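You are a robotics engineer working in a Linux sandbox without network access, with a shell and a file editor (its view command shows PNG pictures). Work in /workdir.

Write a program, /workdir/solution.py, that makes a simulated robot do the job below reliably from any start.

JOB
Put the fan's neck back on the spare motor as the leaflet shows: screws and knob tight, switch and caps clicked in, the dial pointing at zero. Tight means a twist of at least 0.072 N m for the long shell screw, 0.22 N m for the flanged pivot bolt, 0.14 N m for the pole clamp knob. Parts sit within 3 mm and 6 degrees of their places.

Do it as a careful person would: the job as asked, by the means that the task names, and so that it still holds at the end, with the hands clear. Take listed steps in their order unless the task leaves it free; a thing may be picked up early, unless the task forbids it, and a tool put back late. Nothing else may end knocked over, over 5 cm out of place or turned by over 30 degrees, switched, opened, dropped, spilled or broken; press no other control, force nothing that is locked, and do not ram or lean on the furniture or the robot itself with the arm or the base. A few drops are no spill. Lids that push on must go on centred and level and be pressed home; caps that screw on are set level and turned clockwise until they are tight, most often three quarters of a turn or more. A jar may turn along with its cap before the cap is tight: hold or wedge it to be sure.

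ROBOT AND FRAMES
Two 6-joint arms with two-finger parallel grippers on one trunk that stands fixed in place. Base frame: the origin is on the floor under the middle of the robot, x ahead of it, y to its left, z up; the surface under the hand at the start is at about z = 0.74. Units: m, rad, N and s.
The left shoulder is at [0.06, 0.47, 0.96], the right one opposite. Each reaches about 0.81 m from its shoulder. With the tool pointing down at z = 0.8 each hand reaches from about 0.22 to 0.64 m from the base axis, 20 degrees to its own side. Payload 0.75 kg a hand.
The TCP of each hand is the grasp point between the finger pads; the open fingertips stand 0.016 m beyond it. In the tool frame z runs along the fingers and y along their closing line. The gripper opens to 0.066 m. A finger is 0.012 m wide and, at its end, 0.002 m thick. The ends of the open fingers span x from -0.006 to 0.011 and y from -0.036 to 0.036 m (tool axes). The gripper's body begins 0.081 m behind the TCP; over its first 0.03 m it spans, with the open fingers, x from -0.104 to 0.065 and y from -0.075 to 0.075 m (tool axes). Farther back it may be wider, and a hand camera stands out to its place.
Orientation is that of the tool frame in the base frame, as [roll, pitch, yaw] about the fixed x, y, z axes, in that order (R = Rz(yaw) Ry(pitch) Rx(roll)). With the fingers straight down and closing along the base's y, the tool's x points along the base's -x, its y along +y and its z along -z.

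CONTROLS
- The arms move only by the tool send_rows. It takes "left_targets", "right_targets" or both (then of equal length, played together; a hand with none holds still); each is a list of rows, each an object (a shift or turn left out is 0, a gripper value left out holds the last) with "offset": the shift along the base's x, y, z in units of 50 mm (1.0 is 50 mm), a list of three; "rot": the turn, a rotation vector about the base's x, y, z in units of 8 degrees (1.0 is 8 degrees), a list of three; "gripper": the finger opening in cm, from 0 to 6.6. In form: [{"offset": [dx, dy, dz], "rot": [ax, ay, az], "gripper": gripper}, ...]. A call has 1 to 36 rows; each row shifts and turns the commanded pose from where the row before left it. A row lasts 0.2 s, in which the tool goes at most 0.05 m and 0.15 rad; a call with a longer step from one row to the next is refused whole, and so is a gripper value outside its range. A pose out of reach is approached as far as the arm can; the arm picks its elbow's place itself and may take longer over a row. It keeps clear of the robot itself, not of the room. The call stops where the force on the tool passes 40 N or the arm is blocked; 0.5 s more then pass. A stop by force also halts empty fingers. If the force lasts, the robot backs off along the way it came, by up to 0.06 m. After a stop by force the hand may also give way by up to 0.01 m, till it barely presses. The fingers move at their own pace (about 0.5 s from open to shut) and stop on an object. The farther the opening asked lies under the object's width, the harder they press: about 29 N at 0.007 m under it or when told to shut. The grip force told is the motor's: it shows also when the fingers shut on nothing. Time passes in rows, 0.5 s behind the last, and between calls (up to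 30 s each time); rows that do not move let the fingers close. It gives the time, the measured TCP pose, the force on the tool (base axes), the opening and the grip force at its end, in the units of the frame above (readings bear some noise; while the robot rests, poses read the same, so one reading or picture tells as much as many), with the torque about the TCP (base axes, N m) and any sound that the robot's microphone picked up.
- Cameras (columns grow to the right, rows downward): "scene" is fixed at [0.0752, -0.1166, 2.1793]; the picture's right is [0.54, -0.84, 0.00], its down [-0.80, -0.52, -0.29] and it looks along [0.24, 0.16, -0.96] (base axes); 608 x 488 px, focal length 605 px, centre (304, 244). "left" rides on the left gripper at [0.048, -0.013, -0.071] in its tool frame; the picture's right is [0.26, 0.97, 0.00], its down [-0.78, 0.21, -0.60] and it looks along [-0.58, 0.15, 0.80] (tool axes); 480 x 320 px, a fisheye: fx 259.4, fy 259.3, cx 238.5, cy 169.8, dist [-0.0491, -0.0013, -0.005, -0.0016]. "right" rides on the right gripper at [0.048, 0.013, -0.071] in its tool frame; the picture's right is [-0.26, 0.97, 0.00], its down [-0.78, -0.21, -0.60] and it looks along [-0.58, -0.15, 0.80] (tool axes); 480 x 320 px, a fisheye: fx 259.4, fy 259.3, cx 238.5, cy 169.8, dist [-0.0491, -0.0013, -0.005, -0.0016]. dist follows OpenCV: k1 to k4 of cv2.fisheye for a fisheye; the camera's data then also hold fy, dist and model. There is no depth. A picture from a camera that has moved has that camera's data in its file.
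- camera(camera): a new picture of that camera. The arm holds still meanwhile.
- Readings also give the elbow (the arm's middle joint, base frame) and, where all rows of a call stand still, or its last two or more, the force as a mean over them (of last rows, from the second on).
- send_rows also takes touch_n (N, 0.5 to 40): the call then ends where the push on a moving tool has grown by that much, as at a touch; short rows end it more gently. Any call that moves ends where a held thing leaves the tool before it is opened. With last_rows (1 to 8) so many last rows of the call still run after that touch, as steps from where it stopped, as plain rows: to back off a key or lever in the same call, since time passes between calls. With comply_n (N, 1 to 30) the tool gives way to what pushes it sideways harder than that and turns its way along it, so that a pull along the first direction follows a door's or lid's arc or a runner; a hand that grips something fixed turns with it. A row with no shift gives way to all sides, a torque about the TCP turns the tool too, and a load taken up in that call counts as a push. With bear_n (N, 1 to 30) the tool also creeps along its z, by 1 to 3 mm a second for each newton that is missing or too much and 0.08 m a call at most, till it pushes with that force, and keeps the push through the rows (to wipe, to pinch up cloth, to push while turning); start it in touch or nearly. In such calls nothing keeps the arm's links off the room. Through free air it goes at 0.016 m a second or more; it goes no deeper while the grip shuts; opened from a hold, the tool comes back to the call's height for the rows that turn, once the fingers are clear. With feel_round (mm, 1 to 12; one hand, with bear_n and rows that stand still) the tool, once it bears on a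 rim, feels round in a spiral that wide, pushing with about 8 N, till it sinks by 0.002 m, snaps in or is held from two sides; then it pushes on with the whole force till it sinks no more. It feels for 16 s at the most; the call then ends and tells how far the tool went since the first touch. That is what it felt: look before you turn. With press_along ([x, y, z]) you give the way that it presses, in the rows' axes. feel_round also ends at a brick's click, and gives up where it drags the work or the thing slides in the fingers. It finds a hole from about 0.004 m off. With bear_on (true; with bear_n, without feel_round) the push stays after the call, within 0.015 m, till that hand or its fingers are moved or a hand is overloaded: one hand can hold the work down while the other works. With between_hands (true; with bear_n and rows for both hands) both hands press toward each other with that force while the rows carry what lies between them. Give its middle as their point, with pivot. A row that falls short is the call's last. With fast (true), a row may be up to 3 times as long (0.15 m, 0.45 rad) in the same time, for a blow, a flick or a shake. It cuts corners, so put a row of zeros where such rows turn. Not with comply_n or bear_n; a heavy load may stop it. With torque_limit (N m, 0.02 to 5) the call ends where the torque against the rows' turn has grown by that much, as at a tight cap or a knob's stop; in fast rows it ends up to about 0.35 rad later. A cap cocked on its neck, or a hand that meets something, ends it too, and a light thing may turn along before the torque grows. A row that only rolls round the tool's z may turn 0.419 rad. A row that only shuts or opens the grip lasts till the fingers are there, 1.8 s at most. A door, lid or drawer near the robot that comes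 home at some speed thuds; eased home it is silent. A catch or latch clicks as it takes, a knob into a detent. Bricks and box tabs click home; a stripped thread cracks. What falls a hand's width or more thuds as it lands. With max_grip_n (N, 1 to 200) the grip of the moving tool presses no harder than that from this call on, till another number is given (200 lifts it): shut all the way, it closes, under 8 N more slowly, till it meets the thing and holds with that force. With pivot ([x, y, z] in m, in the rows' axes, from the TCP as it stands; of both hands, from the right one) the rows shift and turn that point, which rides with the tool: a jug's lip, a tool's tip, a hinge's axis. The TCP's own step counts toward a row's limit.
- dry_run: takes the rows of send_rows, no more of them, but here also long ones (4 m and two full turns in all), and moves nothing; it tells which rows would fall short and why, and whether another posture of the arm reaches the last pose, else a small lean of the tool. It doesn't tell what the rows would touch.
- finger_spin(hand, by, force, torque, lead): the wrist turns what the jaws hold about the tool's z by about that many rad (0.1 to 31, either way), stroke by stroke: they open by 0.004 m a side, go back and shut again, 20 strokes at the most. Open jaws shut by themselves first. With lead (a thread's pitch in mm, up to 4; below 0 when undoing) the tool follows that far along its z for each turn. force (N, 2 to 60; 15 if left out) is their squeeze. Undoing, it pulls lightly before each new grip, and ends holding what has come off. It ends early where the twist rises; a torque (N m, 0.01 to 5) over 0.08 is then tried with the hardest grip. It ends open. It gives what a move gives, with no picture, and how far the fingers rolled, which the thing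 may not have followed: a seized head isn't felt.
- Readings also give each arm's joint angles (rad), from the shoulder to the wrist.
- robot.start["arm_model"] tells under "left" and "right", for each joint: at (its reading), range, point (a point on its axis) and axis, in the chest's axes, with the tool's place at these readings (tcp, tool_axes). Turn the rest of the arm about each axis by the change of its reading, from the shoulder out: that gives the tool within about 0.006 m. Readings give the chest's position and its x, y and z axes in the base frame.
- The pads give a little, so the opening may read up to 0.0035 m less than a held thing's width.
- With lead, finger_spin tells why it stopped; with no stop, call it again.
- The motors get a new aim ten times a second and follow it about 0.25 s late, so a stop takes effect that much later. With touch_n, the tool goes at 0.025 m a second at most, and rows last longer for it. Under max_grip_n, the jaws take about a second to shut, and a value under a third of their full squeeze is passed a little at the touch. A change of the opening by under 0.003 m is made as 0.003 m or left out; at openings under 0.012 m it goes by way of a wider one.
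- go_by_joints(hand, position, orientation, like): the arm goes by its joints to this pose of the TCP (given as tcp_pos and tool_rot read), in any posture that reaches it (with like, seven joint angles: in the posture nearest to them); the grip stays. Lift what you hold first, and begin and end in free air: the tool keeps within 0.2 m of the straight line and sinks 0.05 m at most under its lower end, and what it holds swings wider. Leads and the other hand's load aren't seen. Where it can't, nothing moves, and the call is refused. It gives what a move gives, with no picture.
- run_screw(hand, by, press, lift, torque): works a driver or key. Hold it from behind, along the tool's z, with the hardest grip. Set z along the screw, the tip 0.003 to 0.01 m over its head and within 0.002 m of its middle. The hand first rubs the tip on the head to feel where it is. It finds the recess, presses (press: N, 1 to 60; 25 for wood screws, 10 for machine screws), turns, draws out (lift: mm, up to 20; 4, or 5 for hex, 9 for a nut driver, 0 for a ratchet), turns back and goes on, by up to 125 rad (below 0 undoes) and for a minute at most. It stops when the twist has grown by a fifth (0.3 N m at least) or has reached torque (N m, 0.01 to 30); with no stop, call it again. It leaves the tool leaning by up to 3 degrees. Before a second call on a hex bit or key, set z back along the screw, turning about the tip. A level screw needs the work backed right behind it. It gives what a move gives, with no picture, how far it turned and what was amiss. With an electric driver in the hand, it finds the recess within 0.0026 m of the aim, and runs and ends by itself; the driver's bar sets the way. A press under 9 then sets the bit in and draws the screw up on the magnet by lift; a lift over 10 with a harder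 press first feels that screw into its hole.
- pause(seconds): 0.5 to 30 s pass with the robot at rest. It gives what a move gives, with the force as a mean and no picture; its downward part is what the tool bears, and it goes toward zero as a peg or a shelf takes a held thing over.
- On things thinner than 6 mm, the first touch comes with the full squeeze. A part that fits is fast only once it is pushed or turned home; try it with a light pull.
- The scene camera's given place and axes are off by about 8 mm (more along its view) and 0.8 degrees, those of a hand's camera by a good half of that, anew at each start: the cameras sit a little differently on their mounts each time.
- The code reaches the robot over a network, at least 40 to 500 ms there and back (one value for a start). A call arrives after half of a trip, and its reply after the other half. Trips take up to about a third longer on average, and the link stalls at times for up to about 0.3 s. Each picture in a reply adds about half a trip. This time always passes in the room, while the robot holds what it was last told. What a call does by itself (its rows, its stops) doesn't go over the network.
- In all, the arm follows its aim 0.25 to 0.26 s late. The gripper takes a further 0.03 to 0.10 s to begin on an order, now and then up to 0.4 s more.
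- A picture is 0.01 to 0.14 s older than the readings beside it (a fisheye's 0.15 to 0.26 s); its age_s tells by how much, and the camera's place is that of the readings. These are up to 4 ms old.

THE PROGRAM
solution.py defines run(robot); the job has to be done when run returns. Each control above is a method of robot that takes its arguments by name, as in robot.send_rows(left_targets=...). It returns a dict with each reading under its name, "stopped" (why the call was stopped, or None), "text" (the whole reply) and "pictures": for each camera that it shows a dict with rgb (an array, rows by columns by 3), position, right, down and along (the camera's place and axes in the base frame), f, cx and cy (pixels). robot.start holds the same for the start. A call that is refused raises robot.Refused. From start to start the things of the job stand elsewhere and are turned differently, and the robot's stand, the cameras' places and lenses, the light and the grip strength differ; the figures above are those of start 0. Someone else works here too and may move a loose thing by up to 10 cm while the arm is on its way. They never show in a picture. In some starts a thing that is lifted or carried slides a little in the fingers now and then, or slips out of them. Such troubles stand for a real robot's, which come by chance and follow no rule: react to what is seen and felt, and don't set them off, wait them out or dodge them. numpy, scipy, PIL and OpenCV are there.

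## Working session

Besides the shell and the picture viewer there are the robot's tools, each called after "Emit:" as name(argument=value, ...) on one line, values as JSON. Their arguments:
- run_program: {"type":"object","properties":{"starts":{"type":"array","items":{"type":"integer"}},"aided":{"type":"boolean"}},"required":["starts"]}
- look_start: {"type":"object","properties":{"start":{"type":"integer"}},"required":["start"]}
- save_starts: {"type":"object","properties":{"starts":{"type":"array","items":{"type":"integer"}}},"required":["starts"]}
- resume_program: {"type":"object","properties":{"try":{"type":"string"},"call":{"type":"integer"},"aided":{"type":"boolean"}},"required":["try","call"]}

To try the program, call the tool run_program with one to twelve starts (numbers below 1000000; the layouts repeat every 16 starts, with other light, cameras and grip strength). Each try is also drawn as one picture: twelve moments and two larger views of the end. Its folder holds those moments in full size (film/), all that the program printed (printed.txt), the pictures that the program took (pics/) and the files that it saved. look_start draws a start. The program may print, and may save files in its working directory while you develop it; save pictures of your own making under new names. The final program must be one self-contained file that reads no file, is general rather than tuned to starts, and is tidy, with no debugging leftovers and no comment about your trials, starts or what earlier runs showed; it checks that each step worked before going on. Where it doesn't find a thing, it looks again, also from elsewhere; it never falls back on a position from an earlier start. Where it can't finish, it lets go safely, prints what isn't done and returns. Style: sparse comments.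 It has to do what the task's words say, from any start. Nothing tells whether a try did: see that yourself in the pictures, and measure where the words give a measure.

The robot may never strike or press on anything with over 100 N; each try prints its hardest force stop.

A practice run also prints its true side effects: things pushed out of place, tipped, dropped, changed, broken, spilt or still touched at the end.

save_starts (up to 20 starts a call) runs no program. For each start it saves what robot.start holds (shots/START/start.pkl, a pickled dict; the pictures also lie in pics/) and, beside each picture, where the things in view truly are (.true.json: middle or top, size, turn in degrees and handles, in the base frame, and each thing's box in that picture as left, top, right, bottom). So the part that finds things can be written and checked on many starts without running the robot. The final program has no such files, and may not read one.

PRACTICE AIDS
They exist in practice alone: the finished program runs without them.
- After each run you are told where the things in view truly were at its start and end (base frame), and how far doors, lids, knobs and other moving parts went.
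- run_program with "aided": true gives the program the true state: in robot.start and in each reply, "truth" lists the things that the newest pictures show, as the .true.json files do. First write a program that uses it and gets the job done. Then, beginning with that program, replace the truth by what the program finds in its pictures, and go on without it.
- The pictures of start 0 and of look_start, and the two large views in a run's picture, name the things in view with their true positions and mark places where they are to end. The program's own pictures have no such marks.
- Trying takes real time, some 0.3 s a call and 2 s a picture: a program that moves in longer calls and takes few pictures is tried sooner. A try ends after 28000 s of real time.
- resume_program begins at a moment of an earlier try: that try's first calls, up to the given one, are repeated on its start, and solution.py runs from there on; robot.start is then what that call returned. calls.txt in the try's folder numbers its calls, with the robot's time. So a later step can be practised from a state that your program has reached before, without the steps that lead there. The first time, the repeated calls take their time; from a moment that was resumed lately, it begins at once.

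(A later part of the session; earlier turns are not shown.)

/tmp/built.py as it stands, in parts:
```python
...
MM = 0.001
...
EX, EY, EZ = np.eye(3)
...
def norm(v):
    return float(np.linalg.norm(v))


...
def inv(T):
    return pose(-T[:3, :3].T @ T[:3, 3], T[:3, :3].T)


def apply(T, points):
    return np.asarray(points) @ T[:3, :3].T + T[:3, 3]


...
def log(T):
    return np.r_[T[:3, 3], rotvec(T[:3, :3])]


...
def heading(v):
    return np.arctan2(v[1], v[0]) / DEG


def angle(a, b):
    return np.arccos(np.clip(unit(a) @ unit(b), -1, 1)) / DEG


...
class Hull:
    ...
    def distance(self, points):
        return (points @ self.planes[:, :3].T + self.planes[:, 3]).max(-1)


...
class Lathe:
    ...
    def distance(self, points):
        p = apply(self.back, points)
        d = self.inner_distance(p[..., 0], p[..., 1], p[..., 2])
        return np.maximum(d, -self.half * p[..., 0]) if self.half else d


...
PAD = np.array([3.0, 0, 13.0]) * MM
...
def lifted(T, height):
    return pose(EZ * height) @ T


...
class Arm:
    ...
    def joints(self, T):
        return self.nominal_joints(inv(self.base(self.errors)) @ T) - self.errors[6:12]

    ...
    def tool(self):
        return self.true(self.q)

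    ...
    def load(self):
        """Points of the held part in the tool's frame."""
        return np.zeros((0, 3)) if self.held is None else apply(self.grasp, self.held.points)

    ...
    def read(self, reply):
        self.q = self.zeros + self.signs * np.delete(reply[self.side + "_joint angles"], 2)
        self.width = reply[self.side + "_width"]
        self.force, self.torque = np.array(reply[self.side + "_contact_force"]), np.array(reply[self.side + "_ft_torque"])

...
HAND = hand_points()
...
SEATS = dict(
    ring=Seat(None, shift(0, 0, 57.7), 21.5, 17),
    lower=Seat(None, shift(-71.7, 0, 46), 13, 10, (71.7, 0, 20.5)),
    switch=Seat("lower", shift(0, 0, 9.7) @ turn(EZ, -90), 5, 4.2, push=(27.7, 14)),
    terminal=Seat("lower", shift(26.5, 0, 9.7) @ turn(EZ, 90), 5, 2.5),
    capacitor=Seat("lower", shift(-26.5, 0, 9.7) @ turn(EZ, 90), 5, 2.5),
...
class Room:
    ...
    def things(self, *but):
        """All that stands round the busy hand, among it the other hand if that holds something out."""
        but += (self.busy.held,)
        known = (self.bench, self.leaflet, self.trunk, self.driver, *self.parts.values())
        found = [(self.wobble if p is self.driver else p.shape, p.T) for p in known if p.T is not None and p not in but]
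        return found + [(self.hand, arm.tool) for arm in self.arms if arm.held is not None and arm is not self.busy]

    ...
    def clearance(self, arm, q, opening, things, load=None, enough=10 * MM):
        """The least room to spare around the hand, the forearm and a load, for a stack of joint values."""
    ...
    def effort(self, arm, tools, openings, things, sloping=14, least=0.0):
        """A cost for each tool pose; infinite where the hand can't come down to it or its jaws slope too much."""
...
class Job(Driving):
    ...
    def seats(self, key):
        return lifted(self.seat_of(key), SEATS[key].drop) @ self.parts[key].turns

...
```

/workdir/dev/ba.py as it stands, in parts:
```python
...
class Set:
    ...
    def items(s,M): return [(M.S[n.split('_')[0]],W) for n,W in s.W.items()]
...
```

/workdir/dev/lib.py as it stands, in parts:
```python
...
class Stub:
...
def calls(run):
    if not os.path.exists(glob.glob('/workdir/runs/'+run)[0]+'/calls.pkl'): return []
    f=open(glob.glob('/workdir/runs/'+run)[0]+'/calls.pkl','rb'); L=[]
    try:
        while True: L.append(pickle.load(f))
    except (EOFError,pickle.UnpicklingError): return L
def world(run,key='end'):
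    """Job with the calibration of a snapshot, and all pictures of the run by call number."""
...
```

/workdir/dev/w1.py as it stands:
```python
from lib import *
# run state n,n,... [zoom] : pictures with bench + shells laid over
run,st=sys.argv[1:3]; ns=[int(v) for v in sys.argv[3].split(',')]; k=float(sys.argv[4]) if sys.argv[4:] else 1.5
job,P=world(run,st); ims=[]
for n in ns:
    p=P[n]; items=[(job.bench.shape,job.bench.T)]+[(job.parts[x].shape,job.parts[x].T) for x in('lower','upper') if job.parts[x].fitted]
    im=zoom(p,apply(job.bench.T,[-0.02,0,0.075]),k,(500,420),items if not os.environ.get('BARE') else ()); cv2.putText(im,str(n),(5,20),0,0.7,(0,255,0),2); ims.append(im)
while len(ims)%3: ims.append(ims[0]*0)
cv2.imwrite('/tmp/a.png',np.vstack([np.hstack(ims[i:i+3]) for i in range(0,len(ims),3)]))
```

View /tmp/a.png

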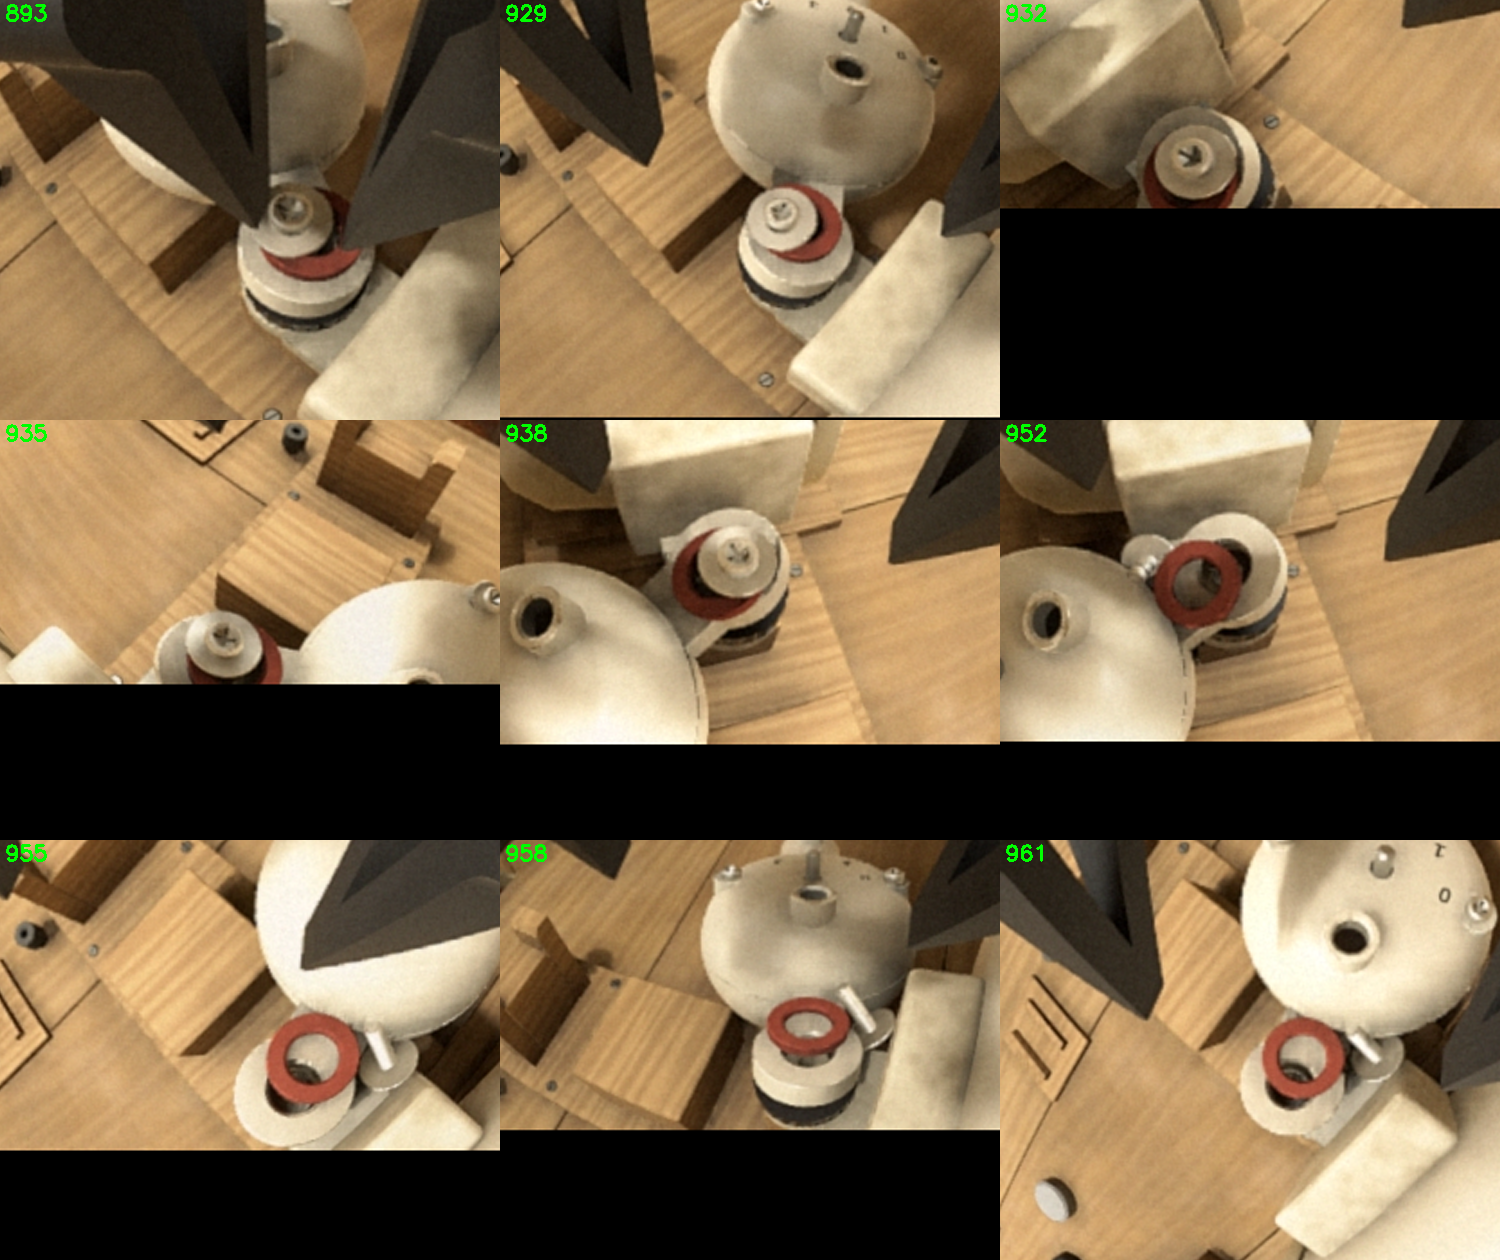

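```bash
cd /workdir/dev; export OMP_NUM_THREADS=1 OPENBLAS_NUM_THREADS=1; python w1.py 052_start527 turn_bolt 798,814,860,871,889,893 1.1; cat > q6.py <<'E'
from lib import *
# run state a b : per call clearance to the shells
run,st,a,b=sys.argv[1],sys.argv[2],int(sys.argv[3]),int(sys.argv[4])
job,P=world(run,st); L=calls(run)
for n,name,k,r in L:
    if a<=n<=b and 'clock' in r:
        side=k.get('hand') or ('left' if 'left_targets' in k else 'right'); arm=job.arms[side=='right']; arm.read(r)
        sp=[job.clearance(arm,arm.q[None],arm.width,[(job.parts[x].shape,job.parts[x].T)],enough=40*MM)[0]*1e3 for x in('lower','upper')]
        print(n,name[:4],len(k.get(side+'_targets',[])),'pad',(apply(inv(job.bench.T)@arm.tool,PAD)*1e3).round(),'z',arm.tool[:3,2],'x',arm.tool[:3,0],'w %.0f'%(arm.width*1e3),'F',arm.force.round(),np.round(sp),r['stopped'] or '', [l for l in r['text'].splitlines() if l.startswith('heard')])
E
python q6.py 052_start527 turn_bolt 858 893 | cut -c1-190
```

```text
858 send 27 pad [ -0.   1. 122.] z [ 0.61 -0.   -0.79] x [-0.79  0.01 -0.61] w 19 F [-0. -0.  3.] [40. 21.]  []
859 go_b 0 pad [ -1.   1. 121.] z [ 0.61 -0.   -0.79] x [-0.79  0.01 -0.61] w 19 F [-4.  3.  3.] [40. 20.]  []
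861 send 4 pad [  0.  -1. 111.] z [ 0.63  0.03 -0.78] x [-0.78  0.03 -0.63] w 19 F [-7.  8.  2.] [29. 13.]  []
862 go_b 0 pad [ -1.   0. 109.] z [ 0.62  0.03 -0.78] x [-0.78  0.03 -0.62] w 19 F [ 2. -3. -3.] [28. 11.]  []
863 go_b 0 pad [  0.  -1. 110.] z [ 0.63  0.03 -0.78] x [-0.78  0.03 -0.62] w 19 F [ 3. -3. -0.] [28. 12.]  []
864 go_b 0 pad [ -0.  -0. 107.] z [ 0.62  0.03 -0.78] x [-0.78  0.03 -0.62] w 19 F [-4.  4.  3.] [26. 10.]  []
865 go_b 0 pad [ -1.  -1. 106.] z [ 0.62  0.03 -0.78] x [-0.78  0.04 -0.62] w 19 F [-2.  1.  5.] [25. 10.]  []
866 go_b 0 pad [ -0.  -2. 106.] z [ 0.62  0.03 -0.78] x [-0.78  0.04 -0.62] w 19 F [-1.  0.  6.] [24.  9.]  []
867 go_b 0 pad [ -0.  -2. 106.] z [ 0.62  0.03 -0.78] x [-0.78  0.04 -0.62] w 19 F [-4.  5.  6.] [24.  9.]  []
868 go_b 0 pad [ -0.  -2. 106.] z [ 0.62  0.03 -0.78] x [-0.78  0.04 -0.62] w 19 F [-5.  5.  7.] [24. 10.]  []
869 go_b 0 pad [  1.  -2. 106.] z [ 0.62  0.03 -0.78] x [-0.78  0.04 -0.62] w 19 F [-2. -0. 10.] [24. 10.]  []
870 send 2 pad [ -1.  -1. 114.] z [ 0.62  0.03 -0.79] x [-0.79  0.03 -0.62] w 19 F [ 2. -1. -9.] [32. 14.]  []
872 send 2 pad [ -1.  -1. 110.] z [ 0.65  0.04 -0.76] x [-0.76  0.04 -0.65] w 19 F [ 2. -1.  4.] [28. 11.]  []
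873 go_b 0 pad [ -1.  -2. 110.] z [ 0.65  0.03 -0.76] x [-0.76  0.05 -0.65] w 19 F [-1.  1. -2.] [28. 11.]  []
874 go_b 0 pad [ -1.  -1. 111.] z [ 0.65  0.04 -0.76] x [-0.76  0.04 -0.65] w 19 F [-1.  2. -1.] [28. 11.]  []
875 go_b 0 pad [ -0.  -1. 111.] z [ 0.65  0.04 -0.75] x [-0.76  0.05 -0.65] w 19 F [ 2. -4. -2.] [29. 12.]  []
876 go_b 0 pad [  0.  -1. 110.] z [ 0.66  0.04 -0.75] x [-0.75  0.05 -0.65] w 19 F [-3.  4.  3.] [28. 11.]  []
877 go_b 0 pad [ -0.  -1. 108.] z [ 0.65  0.04 -0.76] x [-0.76  0.05 -0.65] w 19 F [-3.  2.  4.] [26. 10.]  []
878 go_b 0 pad [ -0.  -1. 108.] z [ 0.65  0.04 -0.76] x [-0.76  0.05 -0.65] w 19 F [-2.  2.  4.] [25.  9.]  []
879 go_b 0 pad [ -1.  -0. 105.] z [ 0.65  0.05 -0.76] x [-0.76  0.06 -0.65] w 19 F [-3.  5.  3.] [22.  6.]  []
880 go_b 0 pad [ -0.   0. 105.] z [ 0.65  0.05 -0.76] x [-0.76  0.06 -0.65] w 19 F [-4.  6.  4.] [22.  6.]  []
881 go_b 0 pad [ -0.   0. 105.] z [ 0.65  0.05 -0.76] x [-0.76  0.06 -0.65] w 19 F [-1.  1.  5.] [22.  6.]  []
882 go_b 0 pad [ -1.  -0. 101.] z [ 0.65  0.05 -0.76] x [-0.76  0.06 -0.65] w 19 F [-3.  7.  4.] [19.  4.]  []
883 send 2 pad [-1.  0. 98.] z [ 0.65  0.05 -0.76] x [-0.76  0.06 -0.65] w 19 F [-1.  1.  6.] [15.  3.]  []
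884 go_b 0 pad [-1.  1. 96.] z [ 0.65  0.05 -0.76] x [-0.76  0.06 -0.65] w 19 F [ 1. -2.  4.] [13.  3.]  []
885 go_b 0 pad [-1.  0. 96.] z [ 0.65  0.05 -0.76] x [-0.76  0.06 -0.65] w 19 F [ 1. -2.  6.] [13.  3.]  []
886 send 1 pad [-1.  1. 95.] z [ 0.65  0.05 -0.76] x [-0.76  0.07 -0.64] w 33 F [ 2. -3.  5.] [12.  6.]  []
887 send 4 pad [ -2.  -0. 121.] z [ 0.65  0.05 -0.76] x [-0.76  0.06 -0.64] w 33 F [ 1. -1. -8.] [38. 20.]  []
888 send 1 pad [ -2.  -0. 121.] z [ 0.65  0.05 -0.76] x [-0.76  0.06 -0.64] w 66 F [ 2. -2. -7.] [37. 30.]  []
890 send 1 pad [ -1.  -1. 122.] z [ 0.65  0.05 -0.76] x [-0.76  0.06 -0.65] w 18 F [ 2. -2. -8.] [40. 19.]  []
891 send 24 pad [  0.  -3. 105.] z [-0.    0.01 -1.  ] x [ 0.44 -0.9  -0.01] w 18 F [-11.   8.   1.] [27. 13.]  []
892 go_b 0 pad [  1.  -3. 105.] z [-0.    0.01 -1.  ] x [ 0.44 -0.9  -0.01] w 18 F [-10.   6.   0.] [26. 14.]  []
```

View /tmp/a.png

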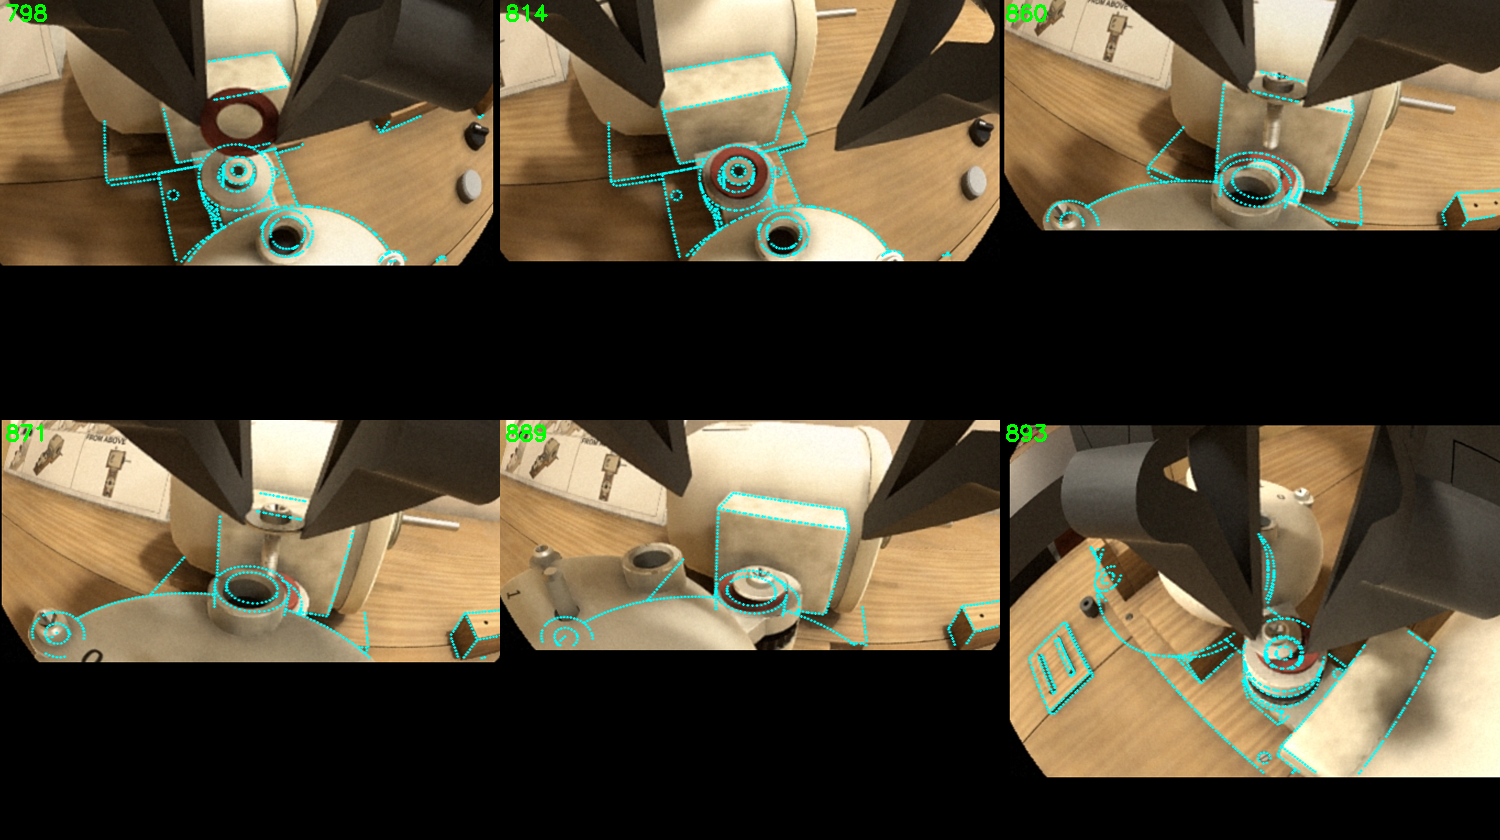

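```bash
cd /workdir; cat src/f_room.py; sed -n 1,45p src/g_hands.py | head -5
```

```text
# ---------------------------------------------------------------- finding a way

FAR = 40 * MM
# The joints' way straight up from a place.
RISE = np.array([0, -1, 0, 0, 1, 0])


def lattice(low, high, step):
    """Points on the table, rows along x and columns along y."""
    x, y = np.meshgrid(np.arange(low[0], high[0], step), np.arange(low[1], high[1], step), indexing="ij")
    return np.stack([x, y, np.full(x.shape, TABLE)], -1)


Take = collections.namedtuple("Take", "cost arm grip tool opening", defaults=[None] * 4)


class Room:
    """What stands where, and which moves keep clear of it."""

    def __init__(self, robot):
        self.robot = robot
        self.arms = [Arm(robot, "left"), Arm(robot, "right")]
        fixtures = cradle_shape() + stands_shape()
        self.wood = fixtures + Shape([box(*TOP, (-20, 0))])
        self.bench = Thing(fixtures + motor_shape() + surroundings_shape())
        self.leaflet = Thing(leaflet_shape())
        self.trunk = Thing(Shape([box((-150, 182), 1260, (700, 832))]), np.eye(4))
        self.parts = make_parts()
        self.driver = Part("screwdriver", driver_shape(), 4, BLACK, pinch(109, 27), (87,))
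        self.hand, self.wobble, self.busy = hand_shape(), wobble_shape(), self.arms[0]
        self.random = np.random.default_rng(0)

    def things(self, *but):
        """All that stands round the busy hand, among it the other hand if that holds something out."""
        but += (self.busy.held,)
        known = (self.bench, self.leaflet, self.trunk, self.driver, *self.parts.values())
        found = [(self.wobble if p is self.driver else p.shape, p.T) for p in known if p.T is not None and p not in but]
        return found + [(self.hand, arm.tool) for arm in self.arms if arm.held is not None and arm is not self.busy]

    def free_arms(self):
        return [arm for arm in self.arms if arm.held is None]

    def distance(self, points, things, limit=FAR):
        """From points to the nearest of the things, up to a limit."""
        flat = points.reshape(-1, 3)
        out = np.full(len(flat), limit)
        for shape, T in things:
            ids = np.flatnonzero(((flat - apply(T, shape.middle)) ** 2).sum(1) < (shape.radius + limit) ** 2)
            local = apply(inv(T), flat[ids])
            close = (local.max(0, initial=-9) > shape.lows - limit) & (local.min(0, initial=9) < shape.highs + limit)
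            for i in np.flatnonzero(close.all(1)):
                near = ((local > shape.lows[i] - limit) & (local < shape.highs[i] + limit)).all(1)
                if near.any():
                    out[ids[near]] = np.minimum(out[ids[near]], shape.solids[i].distance(local[near]))
        return out.reshape(points.shape[:-1])

    def clearance(self, arm, q, opening, things, load=None, enough=10 * MM):
        """The least room to spare around the hand, the forearm and a load, for a stack of joint values."""
        elbow, wrist, tool = (arm.base(arm.errors) @ T for T in arm.chain(q + arm.errors[6:12]))
        local = HAND[:, :3] + HAND[:, 3:4] * EY * (np.zeros(len(q)) + opening)[:, None, None]
        local[..., 1] *= -np.sign(arm.shoulder[1])
        needs = HAND[:, 4]
        if load is not None:
            local, needs = np.concatenate([local, np.tile(load, (len(q), 1, 1))], 1), np.r_[needs, np.zeros(len(load))]
        points = local @ tool[:, :3, :3].transpose(0, 2, 1) + tool[:, None, :3, 3]
        forearm = wrist[:, None, :3, 3] + np.linspace(0, 0.7, 7)[:, None] * (elbow - wrist)[:, None, :3, 3]
        points, needs = np.concatenate([points, forearm], 1), np.r_[needs, np.linspace(41, 52, 7) * MM]
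        spare = np.minimum((points[..., 2] - TABLE - needs + 4 * np.maximum(points[..., 2] - TABLE - needs, 0)).min(1), enough)
        for group in (needs < 11 * MM, needs >= 11 * MM):
            gaps = self.distance(points[:, group], things, needs[group].max() + enough) - needs[group]
            spare = np.minimum(spare, gaps.min(1))
        return spare

    def effort(self, arm, tools, openings, things, sloping=14, least=0.0):
        """A cost for each tool pose; infinite where the hand can't come down to it or its jaws slope too much."""
        cost = np.full(len(tools), np.inf)
        tilt, slope = np.arccos(np.clip(-tools[:, 2, 2], -1, 1)) / DEG, np.abs(tools[:, 2, 1]) / (sloping * DEG)
        ids = np.flatnonzero((tilt < 63) & (slope < 1))
        q, above = arm.joints(tools[ids]), arm.joints(lifted(tools[ids], 35 * MM))
        stretch = np.maximum(arm.stretch(q), arm.stretch(above))
        cost[ids] = ((tilt[ids] / 32) ** 2 + 5 * slope[ids] ** 2 + 0.03 * q[:, 5] ** 2 + np.exp((0.2 - q[:, 4]) / 0.12)
                     + 2 * np.exp((stretch - REACH) / (8 * MM)))
        ok = arm.allows(q) & arm.allows(above) & (np.abs(q[:, 5]) < 2.9) & (stretch < REACH - 3 * MM)
        for joints, weight in ((q, 0.6), (above, 0.4)):
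            if ok.any():
                spare = self.clearance(arm, joints[ok], (np.zeros(len(tools)) + openings)[ids[ok]], things, enough=5 * MM)
                cost[ids[ok]] += weight * (1 - spare / (5 * MM)) ** 2 + np.minimum(spare / MM, 0) ** 2
                ok[ok] = spare >= least
        cost[ids[~ok]] = np.inf
        return cost

    def grip_costs(self, part, poses, things, seated=False):
        """For each arm and each of a part's grips the least cost over equivalent poses, and the tool pose that has it."""
        tools, openings = np.concatenate(poses[:, None] @ part.grips), np.tile(part.widths, len(poses)) + (4 if seated else 9) * MM
        cost = np.array([self.effort(arm, tools, openings, things) for arm in self.arms]) + part.misgivings(tools)
        if seated and part.slender:
            cost += [arm.unsteadiness(arm.joints(tools)) for arm in self.arms]
        cost = cost.reshape(2, len(poses), -1)
        return cost.min(1) + part.dislikes / 2, tools[cost.argmin(1) * len(part.grips) + range(len(part.grips))]

    def snatch_costs(self, arm, part, pads, grips, changes, things):
        """Costs, tool poses and openings for grips that are skewed, sloped, pitched and shifted by shares of what they bear."""
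        skews, slopes, widths = changes[:, 0] * part.askews[grips] * DEG, changes[:, 1] * 30 * DEG, part.widths[grips]
        headings, aslant = np.arctan2(pads[:, 1, 1], pads[:, 0, 1]), np.arccos(np.cos(skews) * np.cos(slopes))
        tools = spun(2, headings + skews) @ spun(1, slopes) @ spun(2, -headings) @ pads @ spun(1, changes[:, 2] * 6 * DEG)
        tools[:, :3, 3] = pads[:, :3, 3] + (tools[:, :3, 0] * changes[:, 3:4] + tools[:, :3, 2] * changes[:, 4:]) * widths[:, None] / 4
        tools, openings = tools @ pose(-PAD), np.minimum((widths + 14 * MM * np.sin(aslant)) / np.cos(aslant) + 7 * MM, WIDEST)
        cost = self.effort(arm, tools, openings, [*things, (part.shape, part.T)], 32, -15 * MM)
        ok = np.isfinite(cost)
        cost += part.dislikes[grips] + part.misgivings(tools) + (skews / 0.45) ** 2 + 2 * (changes[:, 3:] ** 2).sum(1)
        cost[ok] += (5 * MM / part.bite(tools[ok], widths[ok])) ** 2
        ok = cost < cost.min() + 5
        if ok.any():
            cost[ok] += np.minimum((self.clearance(arm, arm.joints(tools[ok]), widths[ok], things, enough=1 * MM) / MM - 1) ** 2, 5)
        return cost, tools, openings

    def snatch(self, part, things, rounds=9, arms=None):
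        """The cheapest way found to take a part, be it askew or off its middle, which will do for moving it to a better place."""
        pads, best = (part.T @ part.turns)[:, None] @ part.grips @ pose(PAD), Take(25)
        upright = np.argwhere((pads[..., 2, 2] < -0.4) & (np.abs(pads[..., 2, 1]) < 0.14 + np.abs(pads[..., 2, 1]).min(0)))
        for arm in sorted(arms or self.free_arms(), key=lambda arm: norm(arm.shoulder - part.T[:3, 3])) if len(upright) else ():
            picks, changes = upright[:0], np.zeros((0, 5))
            for tries in range(rounds):
                if best.cost < 1.5 + 0.4 * tries:
                    break
                varied = np.repeat(changes, 20, 0) + self.random.normal(0, 0.12, (20 * len(changes), 5))
                picks = np.vstack([np.repeat(picks, 20, 0), self.random.choice(upright, 1500 if len(picks) or not tries else 20000)])
                changes = np.vstack([np.clip(varied, -1, 1), self.random.uniform(-1, 1, (len(picks) - len(varied), 5)) ** (1 if tries else 3)])
                cost, tools, openings = self.snatch_costs(arm, part, pads[tuple(picks.T)], picks[:, 1], changes, things)
                if cost.min() < best.cost:
                    best = Take(cost.min(), arm, *(values[cost.argmin()] for values in (picks[:, 1], tools, openings)))
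                kept = cost.argsort()[:min(np.isfinite(cost).sum(), 25)]
                picks, changes = picks[kept], changes[kept]
        return best if best.arm else Take(np.inf)

    def stops(self, part, seats, things, sides=(0, 0.07, -0.07, 0.22, -0.2)):
        """Ways to set a part down at roomy places: the equivalent poses, their grips' costs, and the cost from there to a seat."""
        front = apply(self.bench.T, EX * TOP[0][0] * MM)[0]
        points = lattice((max(front + 0.05, 0.26), -0.36), (0.48, 0.55), 0.01).reshape(-1, 3)
        room = self.distance(points + np.array([3, 60])[:, None, None] * MM * EZ, things, part.shape.radius + 32 * MM).min(0)
        stays = [(stay, 5 * abs(stay[2, 2] - part.resting(stay)[2, 2])) for stay in part.stays]
        if not any(part.same_side_up(part.T, stay) for stay in part.stays):
            stays.append((part.resting(part.T), 2))
        stops, dislikes = [], []
        for side in sides:
            spot = points[(5 * room - np.hypot(points[:, 0] - 0.32, points[:, 1] - side)).argmax()]
            room = room - (np.linalg.norm(points - spot, axis=1) < 0.045)
            for stay, dislike in stays:
                for yaw in np.arange(0, 360 / (part.fold if abs(stay[2, 2]) > 0.99 else 1), 45):
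                    T = turn(EZ, yaw) @ stay
                    stops.append(pose(spot - apply(T, part.shape.middle) * [1, 1, 0]) @ T @ part.turns)
                    dislikes.append(1 + dislike)
        there = np.array([self.grip_costs(part, poses, things)[0] for poses in stops])
        onward = self.grip_costs(part, seats, self.things(part), seated=True)[0]
        for _ in range(3):
            remaining = (there + onward).min((1, 2)) + dislikes
            onward = np.minimum(onward, (there + remaining[:, None, None]).min(0))
        return np.array(stops), there, remaining

    def route(self, part, seats):
        """How to take a part on its cheapest way to a seat, and the stops if it has to be set down between."""
        things, stops = self.things(part), None
        first, tools = self.grip_costs(part, part.T @ part.turns, things)
        total = first + self.grip_costs(part, seats, things, seated=True)[0]
        if total.min() > 1.5:
            stops = _, there, remaining = self.stops(part, seats, things)
            via = first + (there + remaining[:, None, None]).min(0)
            moved = remaining[[part.same_side_up(part.T, T) for T in stops[0][:, 0]]].min() + 2
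            if moved < min(via.min(), total.min()):
                take = self.snatch(part, things)
                if take.cost + moved < min(via.min(), total.min()):
                    return take, stops
            total, stops = (via, stops) if via.min() < total.min() else (total, None)
        side, grip = np.unravel_index(total.argmin(), total.shape)
        return Take(first[side, grip] if np.isfinite(total.min()) else np.inf, self.arms[side], grip,
                    tools[side, grip], part.widths[grip] + 7 * MM), stops

    def way(self, arm, goal, width):
        """A path to joint values over and round whatever stands between."""
        load, things = arm.load, self.things()
        ends = self.clearance(arm, np.array([arm.q, goal]), width, things, load, 25 * MM)
        ways = []
        for swing, rise in itertools.product((0, 0.3, -0.3), (0, 0.06, 0.12, 0.2, 0.3, 0.45, 0.6)):
            stops = [arm.q, *(np.clip(q + rise * (RISE + swing * np.eye(6)[0]), *arm.limits) for q in (arm.q, goal) if rise), goal]
            path = sum((arm.paced(a, b) for a, b in zip(stops, stops[1:])), [])
            fine = np.vstack([np.linspace(a, b, 2, endpoint=False) for a, b in zip([arm.q, *path], path)])
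            gone = np.r_[0, np.cumsum(np.abs(np.diff(fine, axis=0)) @ [0.5, 0.5, 0.35, 0.2, 0.2, 0.1])]
            wanted = np.minimum(np.minimum(ends[0] + gone / 5, ends[1] + (gone[-1] - gone) / 5), 25 * MM) - 3 * MM
            spare = self.clearance(arm, fine, width, things, load, 25 * MM)
            if spare.min() > min(ends.min(), 0) - 3 * MM:
                if (spare > wanted).all():
                    return path
                ways.append(((spare - wanted / 2).min() + spare.min(), path))
        if not ways:
            raise Trouble("there is no clear way")
        return max(ways, key=lambda way: way[0])[1]

    def travel(self, arm, goal, opening=None):
        self.busy = arm
        if opening is not None and opening < arm.width - 8 * MM:
            arm.grip(opening)
        arm.follow(self.way(arm, goal, max(arm.width, opening or 0)), opening, free=False)
        arm.nudge(np.zeros(6))


# ---------------------------------------------------------------- taking and setting down

EMPTY = 0.2 * MM
```

```bash
cd /workdir/dev; export OMP_NUM_THREADS=1 OPENBLAS_NUM_THREADS=1; cat > q7.py <<'E'
from lib import *
# least room between the hand's body and the neck during each step
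def body(job,arm,things):
    H=HAND[HAND[:,2]<-25*MM]; local=H[:,:3]+H[:,3:4]*EY*arm.width; local[:,1]*=-np.sign(arm.shoulder[1])
    g=job.distance(apply(arm.tool,local),things,0.08)-H[:,4]; return g.min()*1e3,H[g.argmin(),:3]*1e3
for run in sys.argv[1:]:
  for d in sorted(glob.glob('/workdir/runs/'+run)):
    try: S=pickle.load(open(d+'/state_end.pkl','rb'))
    except Exception: continue
    job=Job(Stub(S['start'])); job.bench.T=S['bench']
    for a,x in zip(job.arms,S['arms']): a.__dict__.update(x)
    lower=job.bench.T@SEATS['lower'].T; things=[(job.parts['lower'].shape,lower),(job.parts['upper'].shape,lower@SEATS['upper'].T),(job.parts['switch'].shape,lower@SEATS['switch'].T)]
    steps=[(int(l.split()[0]),l.split()[3]) for l in open(d+'/log.txt') if ' STEP ' in l]
    best={}
    for n,name,k,r in calls(os.path.basename(d)):
        if 'clock' not in r or name=='start' or not steps or n<steps[0][0]: continue
        st=[s for m,s in steps if m<n]
        if not st or st[-1] in('ring','lower','upper'): continue
        side=k.get('hand') or ('left' if 'left_targets' in k else 'right'); arm=job.arms[side=='right']; arm.read(r)
        if norm(arm.tool[:2,3]-lower[:2,3])>0.2: continue
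        g,p=body(job,arm,things[::2] if st[-1] in('switch','terminal','capacitor','sleeve') else things)
        if st[-1]=='switch': continue
        if g<best.get(st[-1],(12,))[0]: best[st[-1]]=(g,n,angle(arm.tool[:3,2],-EZ),p)
    print(os.path.basename(d),' | '.join('%s %.0f @%d t%.0f (%.0f,%.0f,%.0f)'%(k,v[0],v[1],v[2],*v[3]) for k,v in best.items()))
E
python q7.py '051_*' '052_*'
```

```text
051_start501 terminal 4 @284 t15 (-93,-9,-100)
051_start503 washer 11 @791 t8 (19,4,-30) | bolt 12 @885 t39 (-16,-17,-30) | turn_bolt 11 @991 t1 (-16,-17,-30)
051_start504 bolt 9 @948 t39 (-16,-17,-30) | turn_bolt 11 @1050 t0 (-16,-17,-30)
051_start507 terminal -1 @264 t38 (19,17,-30) | bolt 9 @885 t38 (19,17,-30) | turn_bolt 12 @975 t1 (-16,-17,-30)
051_start508 terminal 4 @219 t8 (-22,-5,-53) | washer 10 @772 t7 (19,4,-30) | bolt 5 @845 t58 (-16,-17,-30) | turn_bolt 11 @948 t1 (-16,-17,-30)
051_start509 washer 2 @891 t14 (19,4,-30) | bolt 11 @928 t38 (19,17,-30) | turn_bolt 4 @1029 t9 (19,-17,-30) | cap 2 @1216 t1 (-22,-21,-53)
051_start510 terminal 2 @268 t8 (-16,17,-30) | capacitor 3 @346 t0 (21,-21,-41) | bolt 6 @1117 t11 (19,4,-30) | turn_bolt 12 @1321 t1 (-16,-17,-30)
051_start511 washer 12 @794 t5 (19,4,-30) | bolt 1 @911 t5 (-7,-65,-86) | turn_bolt 11 @1036 t0 (-16,-17,-30)
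051_start512 sleeve 3 @424 t1 (-22,-21,-53) | washer 2 @922 t14 (19,4,-30) | bolt 12 @959 t39 (-16,-17,-30) | turn_bolt 11 @1055 t0 (-16,-17,-30)
051_start515 terminal 3 @249 t38 (19,17,-30) | turn_bolt 12 @994 t1 (-16,-17,-30) | cap 10 @1181 t15 (19,4,-30)
052_start503 
052_start517 terminal 2 @271 t15 (-22,21,-53) | bolt 9 @1118 t30 (19,4,-30) | turn_bolt 11 @1230 t0 (-16,-17,-30) | cap 12 @1431 t23 (19,4,-30)
052_start518 capacitor 4 @275 t27 (-16,4,-30) | turn_bolt 11 @1092 t0 (-16,-17,-30)
052_start519 washer 8 @1009 t7 (19,4,-30) | turn_bolt 10 @1185 t1 (-16,-17,-30)
052_start524 terminal 3 @356 t8 (-22,-5,-53) | washer 5 @1208 t7 (19,4,-30) | bolt 9 @1244 t39 (-16,-17,-30) | turn_bolt 11 @1356 t0 (-16,-17,-30)
052_start527 terminal 11 @260 t8 (19,4,-30) | washer 6 @805 t7 (19,4,-30) | bolt 4 @885 t41 (19,-4,-30)
052_start529 terminal 3 @226 t16 (-19,21,-41) | sleeve 3 @321 t8 (21,21,-41) | washer 3 @832 t14 (19,4,-30) | turn_bolt 12 @968 t1 (-16,-17,-30) | bush 10 @1086 t7 (23,-21,-53) | cap 11 @1168 t8 (19,4,-30)
052_start530 bolt 8 @837 t31 (19,4,-30) | turn_bolt 11 @944 t0 (-16,-17,-30)
052_start531 terminal 4 @249 t8 (21,-5,-41) | bolt 10 @912 t40 (-16,17,-30) | turn_bolt 11 @1008 t1 (-16,-17,-30) | cap 4 @1184 t14 (19,4,-30)
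052_start533 terminal 3 @315 t2 (-19,21,-41) | capacitor 12 @406 t2 (-16,-4,-30) | bolt 3 @1024 t38 (19,-4,-30) | turn_bolt 11 @1130 t0 (-16,-17,-30) | cap 12 @1356 t22 (19,4,-30)
052_start535 washer 11 @958 t7 (19,4,-30) | bolt 11 @1019 t27 (1,17,-30) | turn_bolt 11 @1131 t3 (-16,-17,-30) | cap 10 @1311 t8 (19,4,-30)
052_start547 terminal 4 @253 t37 (19,17,-30) | bolt 10 @939 t38 (-16,17,-30) | turn_bolt 11 @1033 t1 (-16,-17,-30) | cap 9 @1225 t15 (19,4,-30)
```

```bash
cd /workdir/dev; export OMP_NUM_THREADS=1 OPENBLAS_NUM_THREADS=1; grep -n -A6 "^def switch_shape\|^def upper_shape" ../src/b_shapes.py | cut -c1-170; cat > q8.py <<'E'
from lib import *
for run in sys.argv[1:]:
    d='/workdir/runs/'+run; S=pickle.load(open(d+'/state_turn_bolt.pkl','rb')); job=Job(Stub(S['start'])); job.bench.T=S['bench']
    for k,v in S['parts'].items(): job.parts[k].T,job.parts[k].sure,job.parts[k].fitted=v
    job.leaflet.T=S['leaflet']; job.driver.T=S['driver']
    for a,x in zip(job.arms,S['arms']): a.__dict__.update(x)
    arm=job.busy=job.arms[S['busy']]; arm.held=job.parts['bolt']; arm.width=0.0192
    poses=job.seats('bolt'); tools=poses@inv(arm.grasp)
    c=job.effort(arm,lifted(tools,1*MM),arm.width+4*MM,job.things(),35); q=arm.joints(tools); sp=job.clearance(arm,q,arm.width,job.things(),enough=20*MM)
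    print(run,'tilt %.0f xz %.2f'%(angle(tools[0,:3,2],-EZ),tools[0,2,0]),' '.join('%.0f:%.2f/%.0f'%(heading(T[:3,2]),k,s*1e3) for T,k,s in sorted(zip(tools,c,sp),key=lambda v:heading(v[0][:3,2])) if k<c.min()+2))
E
python q8.py 052_start527 052_start533 052_start517 052_start524 052_start530 052_start531 052_start547 051_start507 051_start508 051_start509 051_start504
```

```text
120:def upper_shape():
121-    top, hole, end, pipe, post = 30.3, 3.9, -106.1, 19.4, 34.8
122-    dome = Lathe([(45, 0), (48, 0), (47.9, 8), (45.5, 15), (42.2, 21), (38.2, 26), (34, 28.5), (27, top), (hole, top),
123-                  (hole, 28), (27, 28), (40, 19)])
124-    trough = Lathe([(13, end), (pipe, end), (pipe, -42), (16, -42), (16, end + 2), (13, end + 2)], lying(0), -1)
125-    boss, bore, boss_top = 7.1, 3.2, 29.5
126-    solids = [tube(boss, 22, boss_top, bore, shift(y=y)) for y in (-post, post)]
--
131:def switch_shape():
132-    side, height = 27.5, 27.7
133-    tabs = [outline([apply(turn(EZ, a), [14.2, y + dy, z]) for dy, z in ((-2, 13.8), (2, 13.8), (2, 24), (-2, 24))])
134-            for a in range(0, 360, 90) for y in (-6, 6)]
135-    return Shape([box(side, side, (0, height)), tube(2.9, height, 61.5)], tabs)
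136-
137-
052_start527 tilt 41 xz -0.65 -101:2.14/2 -86:1.86/5 -71:1.78/8 -56:2.23/3 4:1.77/2 64:1.98/4 79:1.91/8
052_start533 tilt 38 xz -0.62 -101:1.98/-0 -86:1.71/5 -71:1.60/6 -56:2.16/2 4:1.55/3
052_start517 tilt 30 xz -0.50 -106:1.41/3 -91:0.96/3 -76:0.93/7 -61:1.00/5 -31:1.50/-1 -16:1.20/1 -1:0.93/6 14:1.07/2 29:1.45/-1 59:1.77/2
052_start524 tilt 39 xz 0.63 -92:2.05/-0 -77:1.59/4 -62:2.13/1
052_start530 tilt 32 xz -0.53 -104:1.50/3 -89:1.08/4 -74:1.06/8 -59:1.31/3 -29:1.91/-1 -14:1.42/1 1:1.10/6 16:1.38/0 61:1.14/5 76:1.13/8 91:1.26/4 106:2.84/3
052_start531 tilt 39 xz 0.64 -90:1.88/3 -75:1.58/7 -60:1.85/3 60:1.96/2 75:1.54/6 90:1.72/3
052_start547 tilt 38 xz 0.62 -90:1.81/3 -75:1.51/6 -60:1.66/4 60:1.81/2 75:1.46/6 90:1.64/3
051_start507 tilt 38 xz -0.62 -105:2.08/-1 -90:1.86/3 -75:1.52/7 -60:1.60/4 -0:1.74/3 15:1.96/0 60:2.07/2 75:1.58/7 90:1.78/4 105:2.26/-0
051_start508 tilt 59 xz 0.85 -93:3.88/2 -78:3.56/4
051_start509 tilt 39 xz -0.63 57:1.78/3 72:1.54/7 87:1.86/4
051_start504 tilt 39 xz 0.64 -90:1.80/3 -75:1.60/6 -60:2.17/2 60:1.79/3 75:1.56/7 90:2.21/3
```

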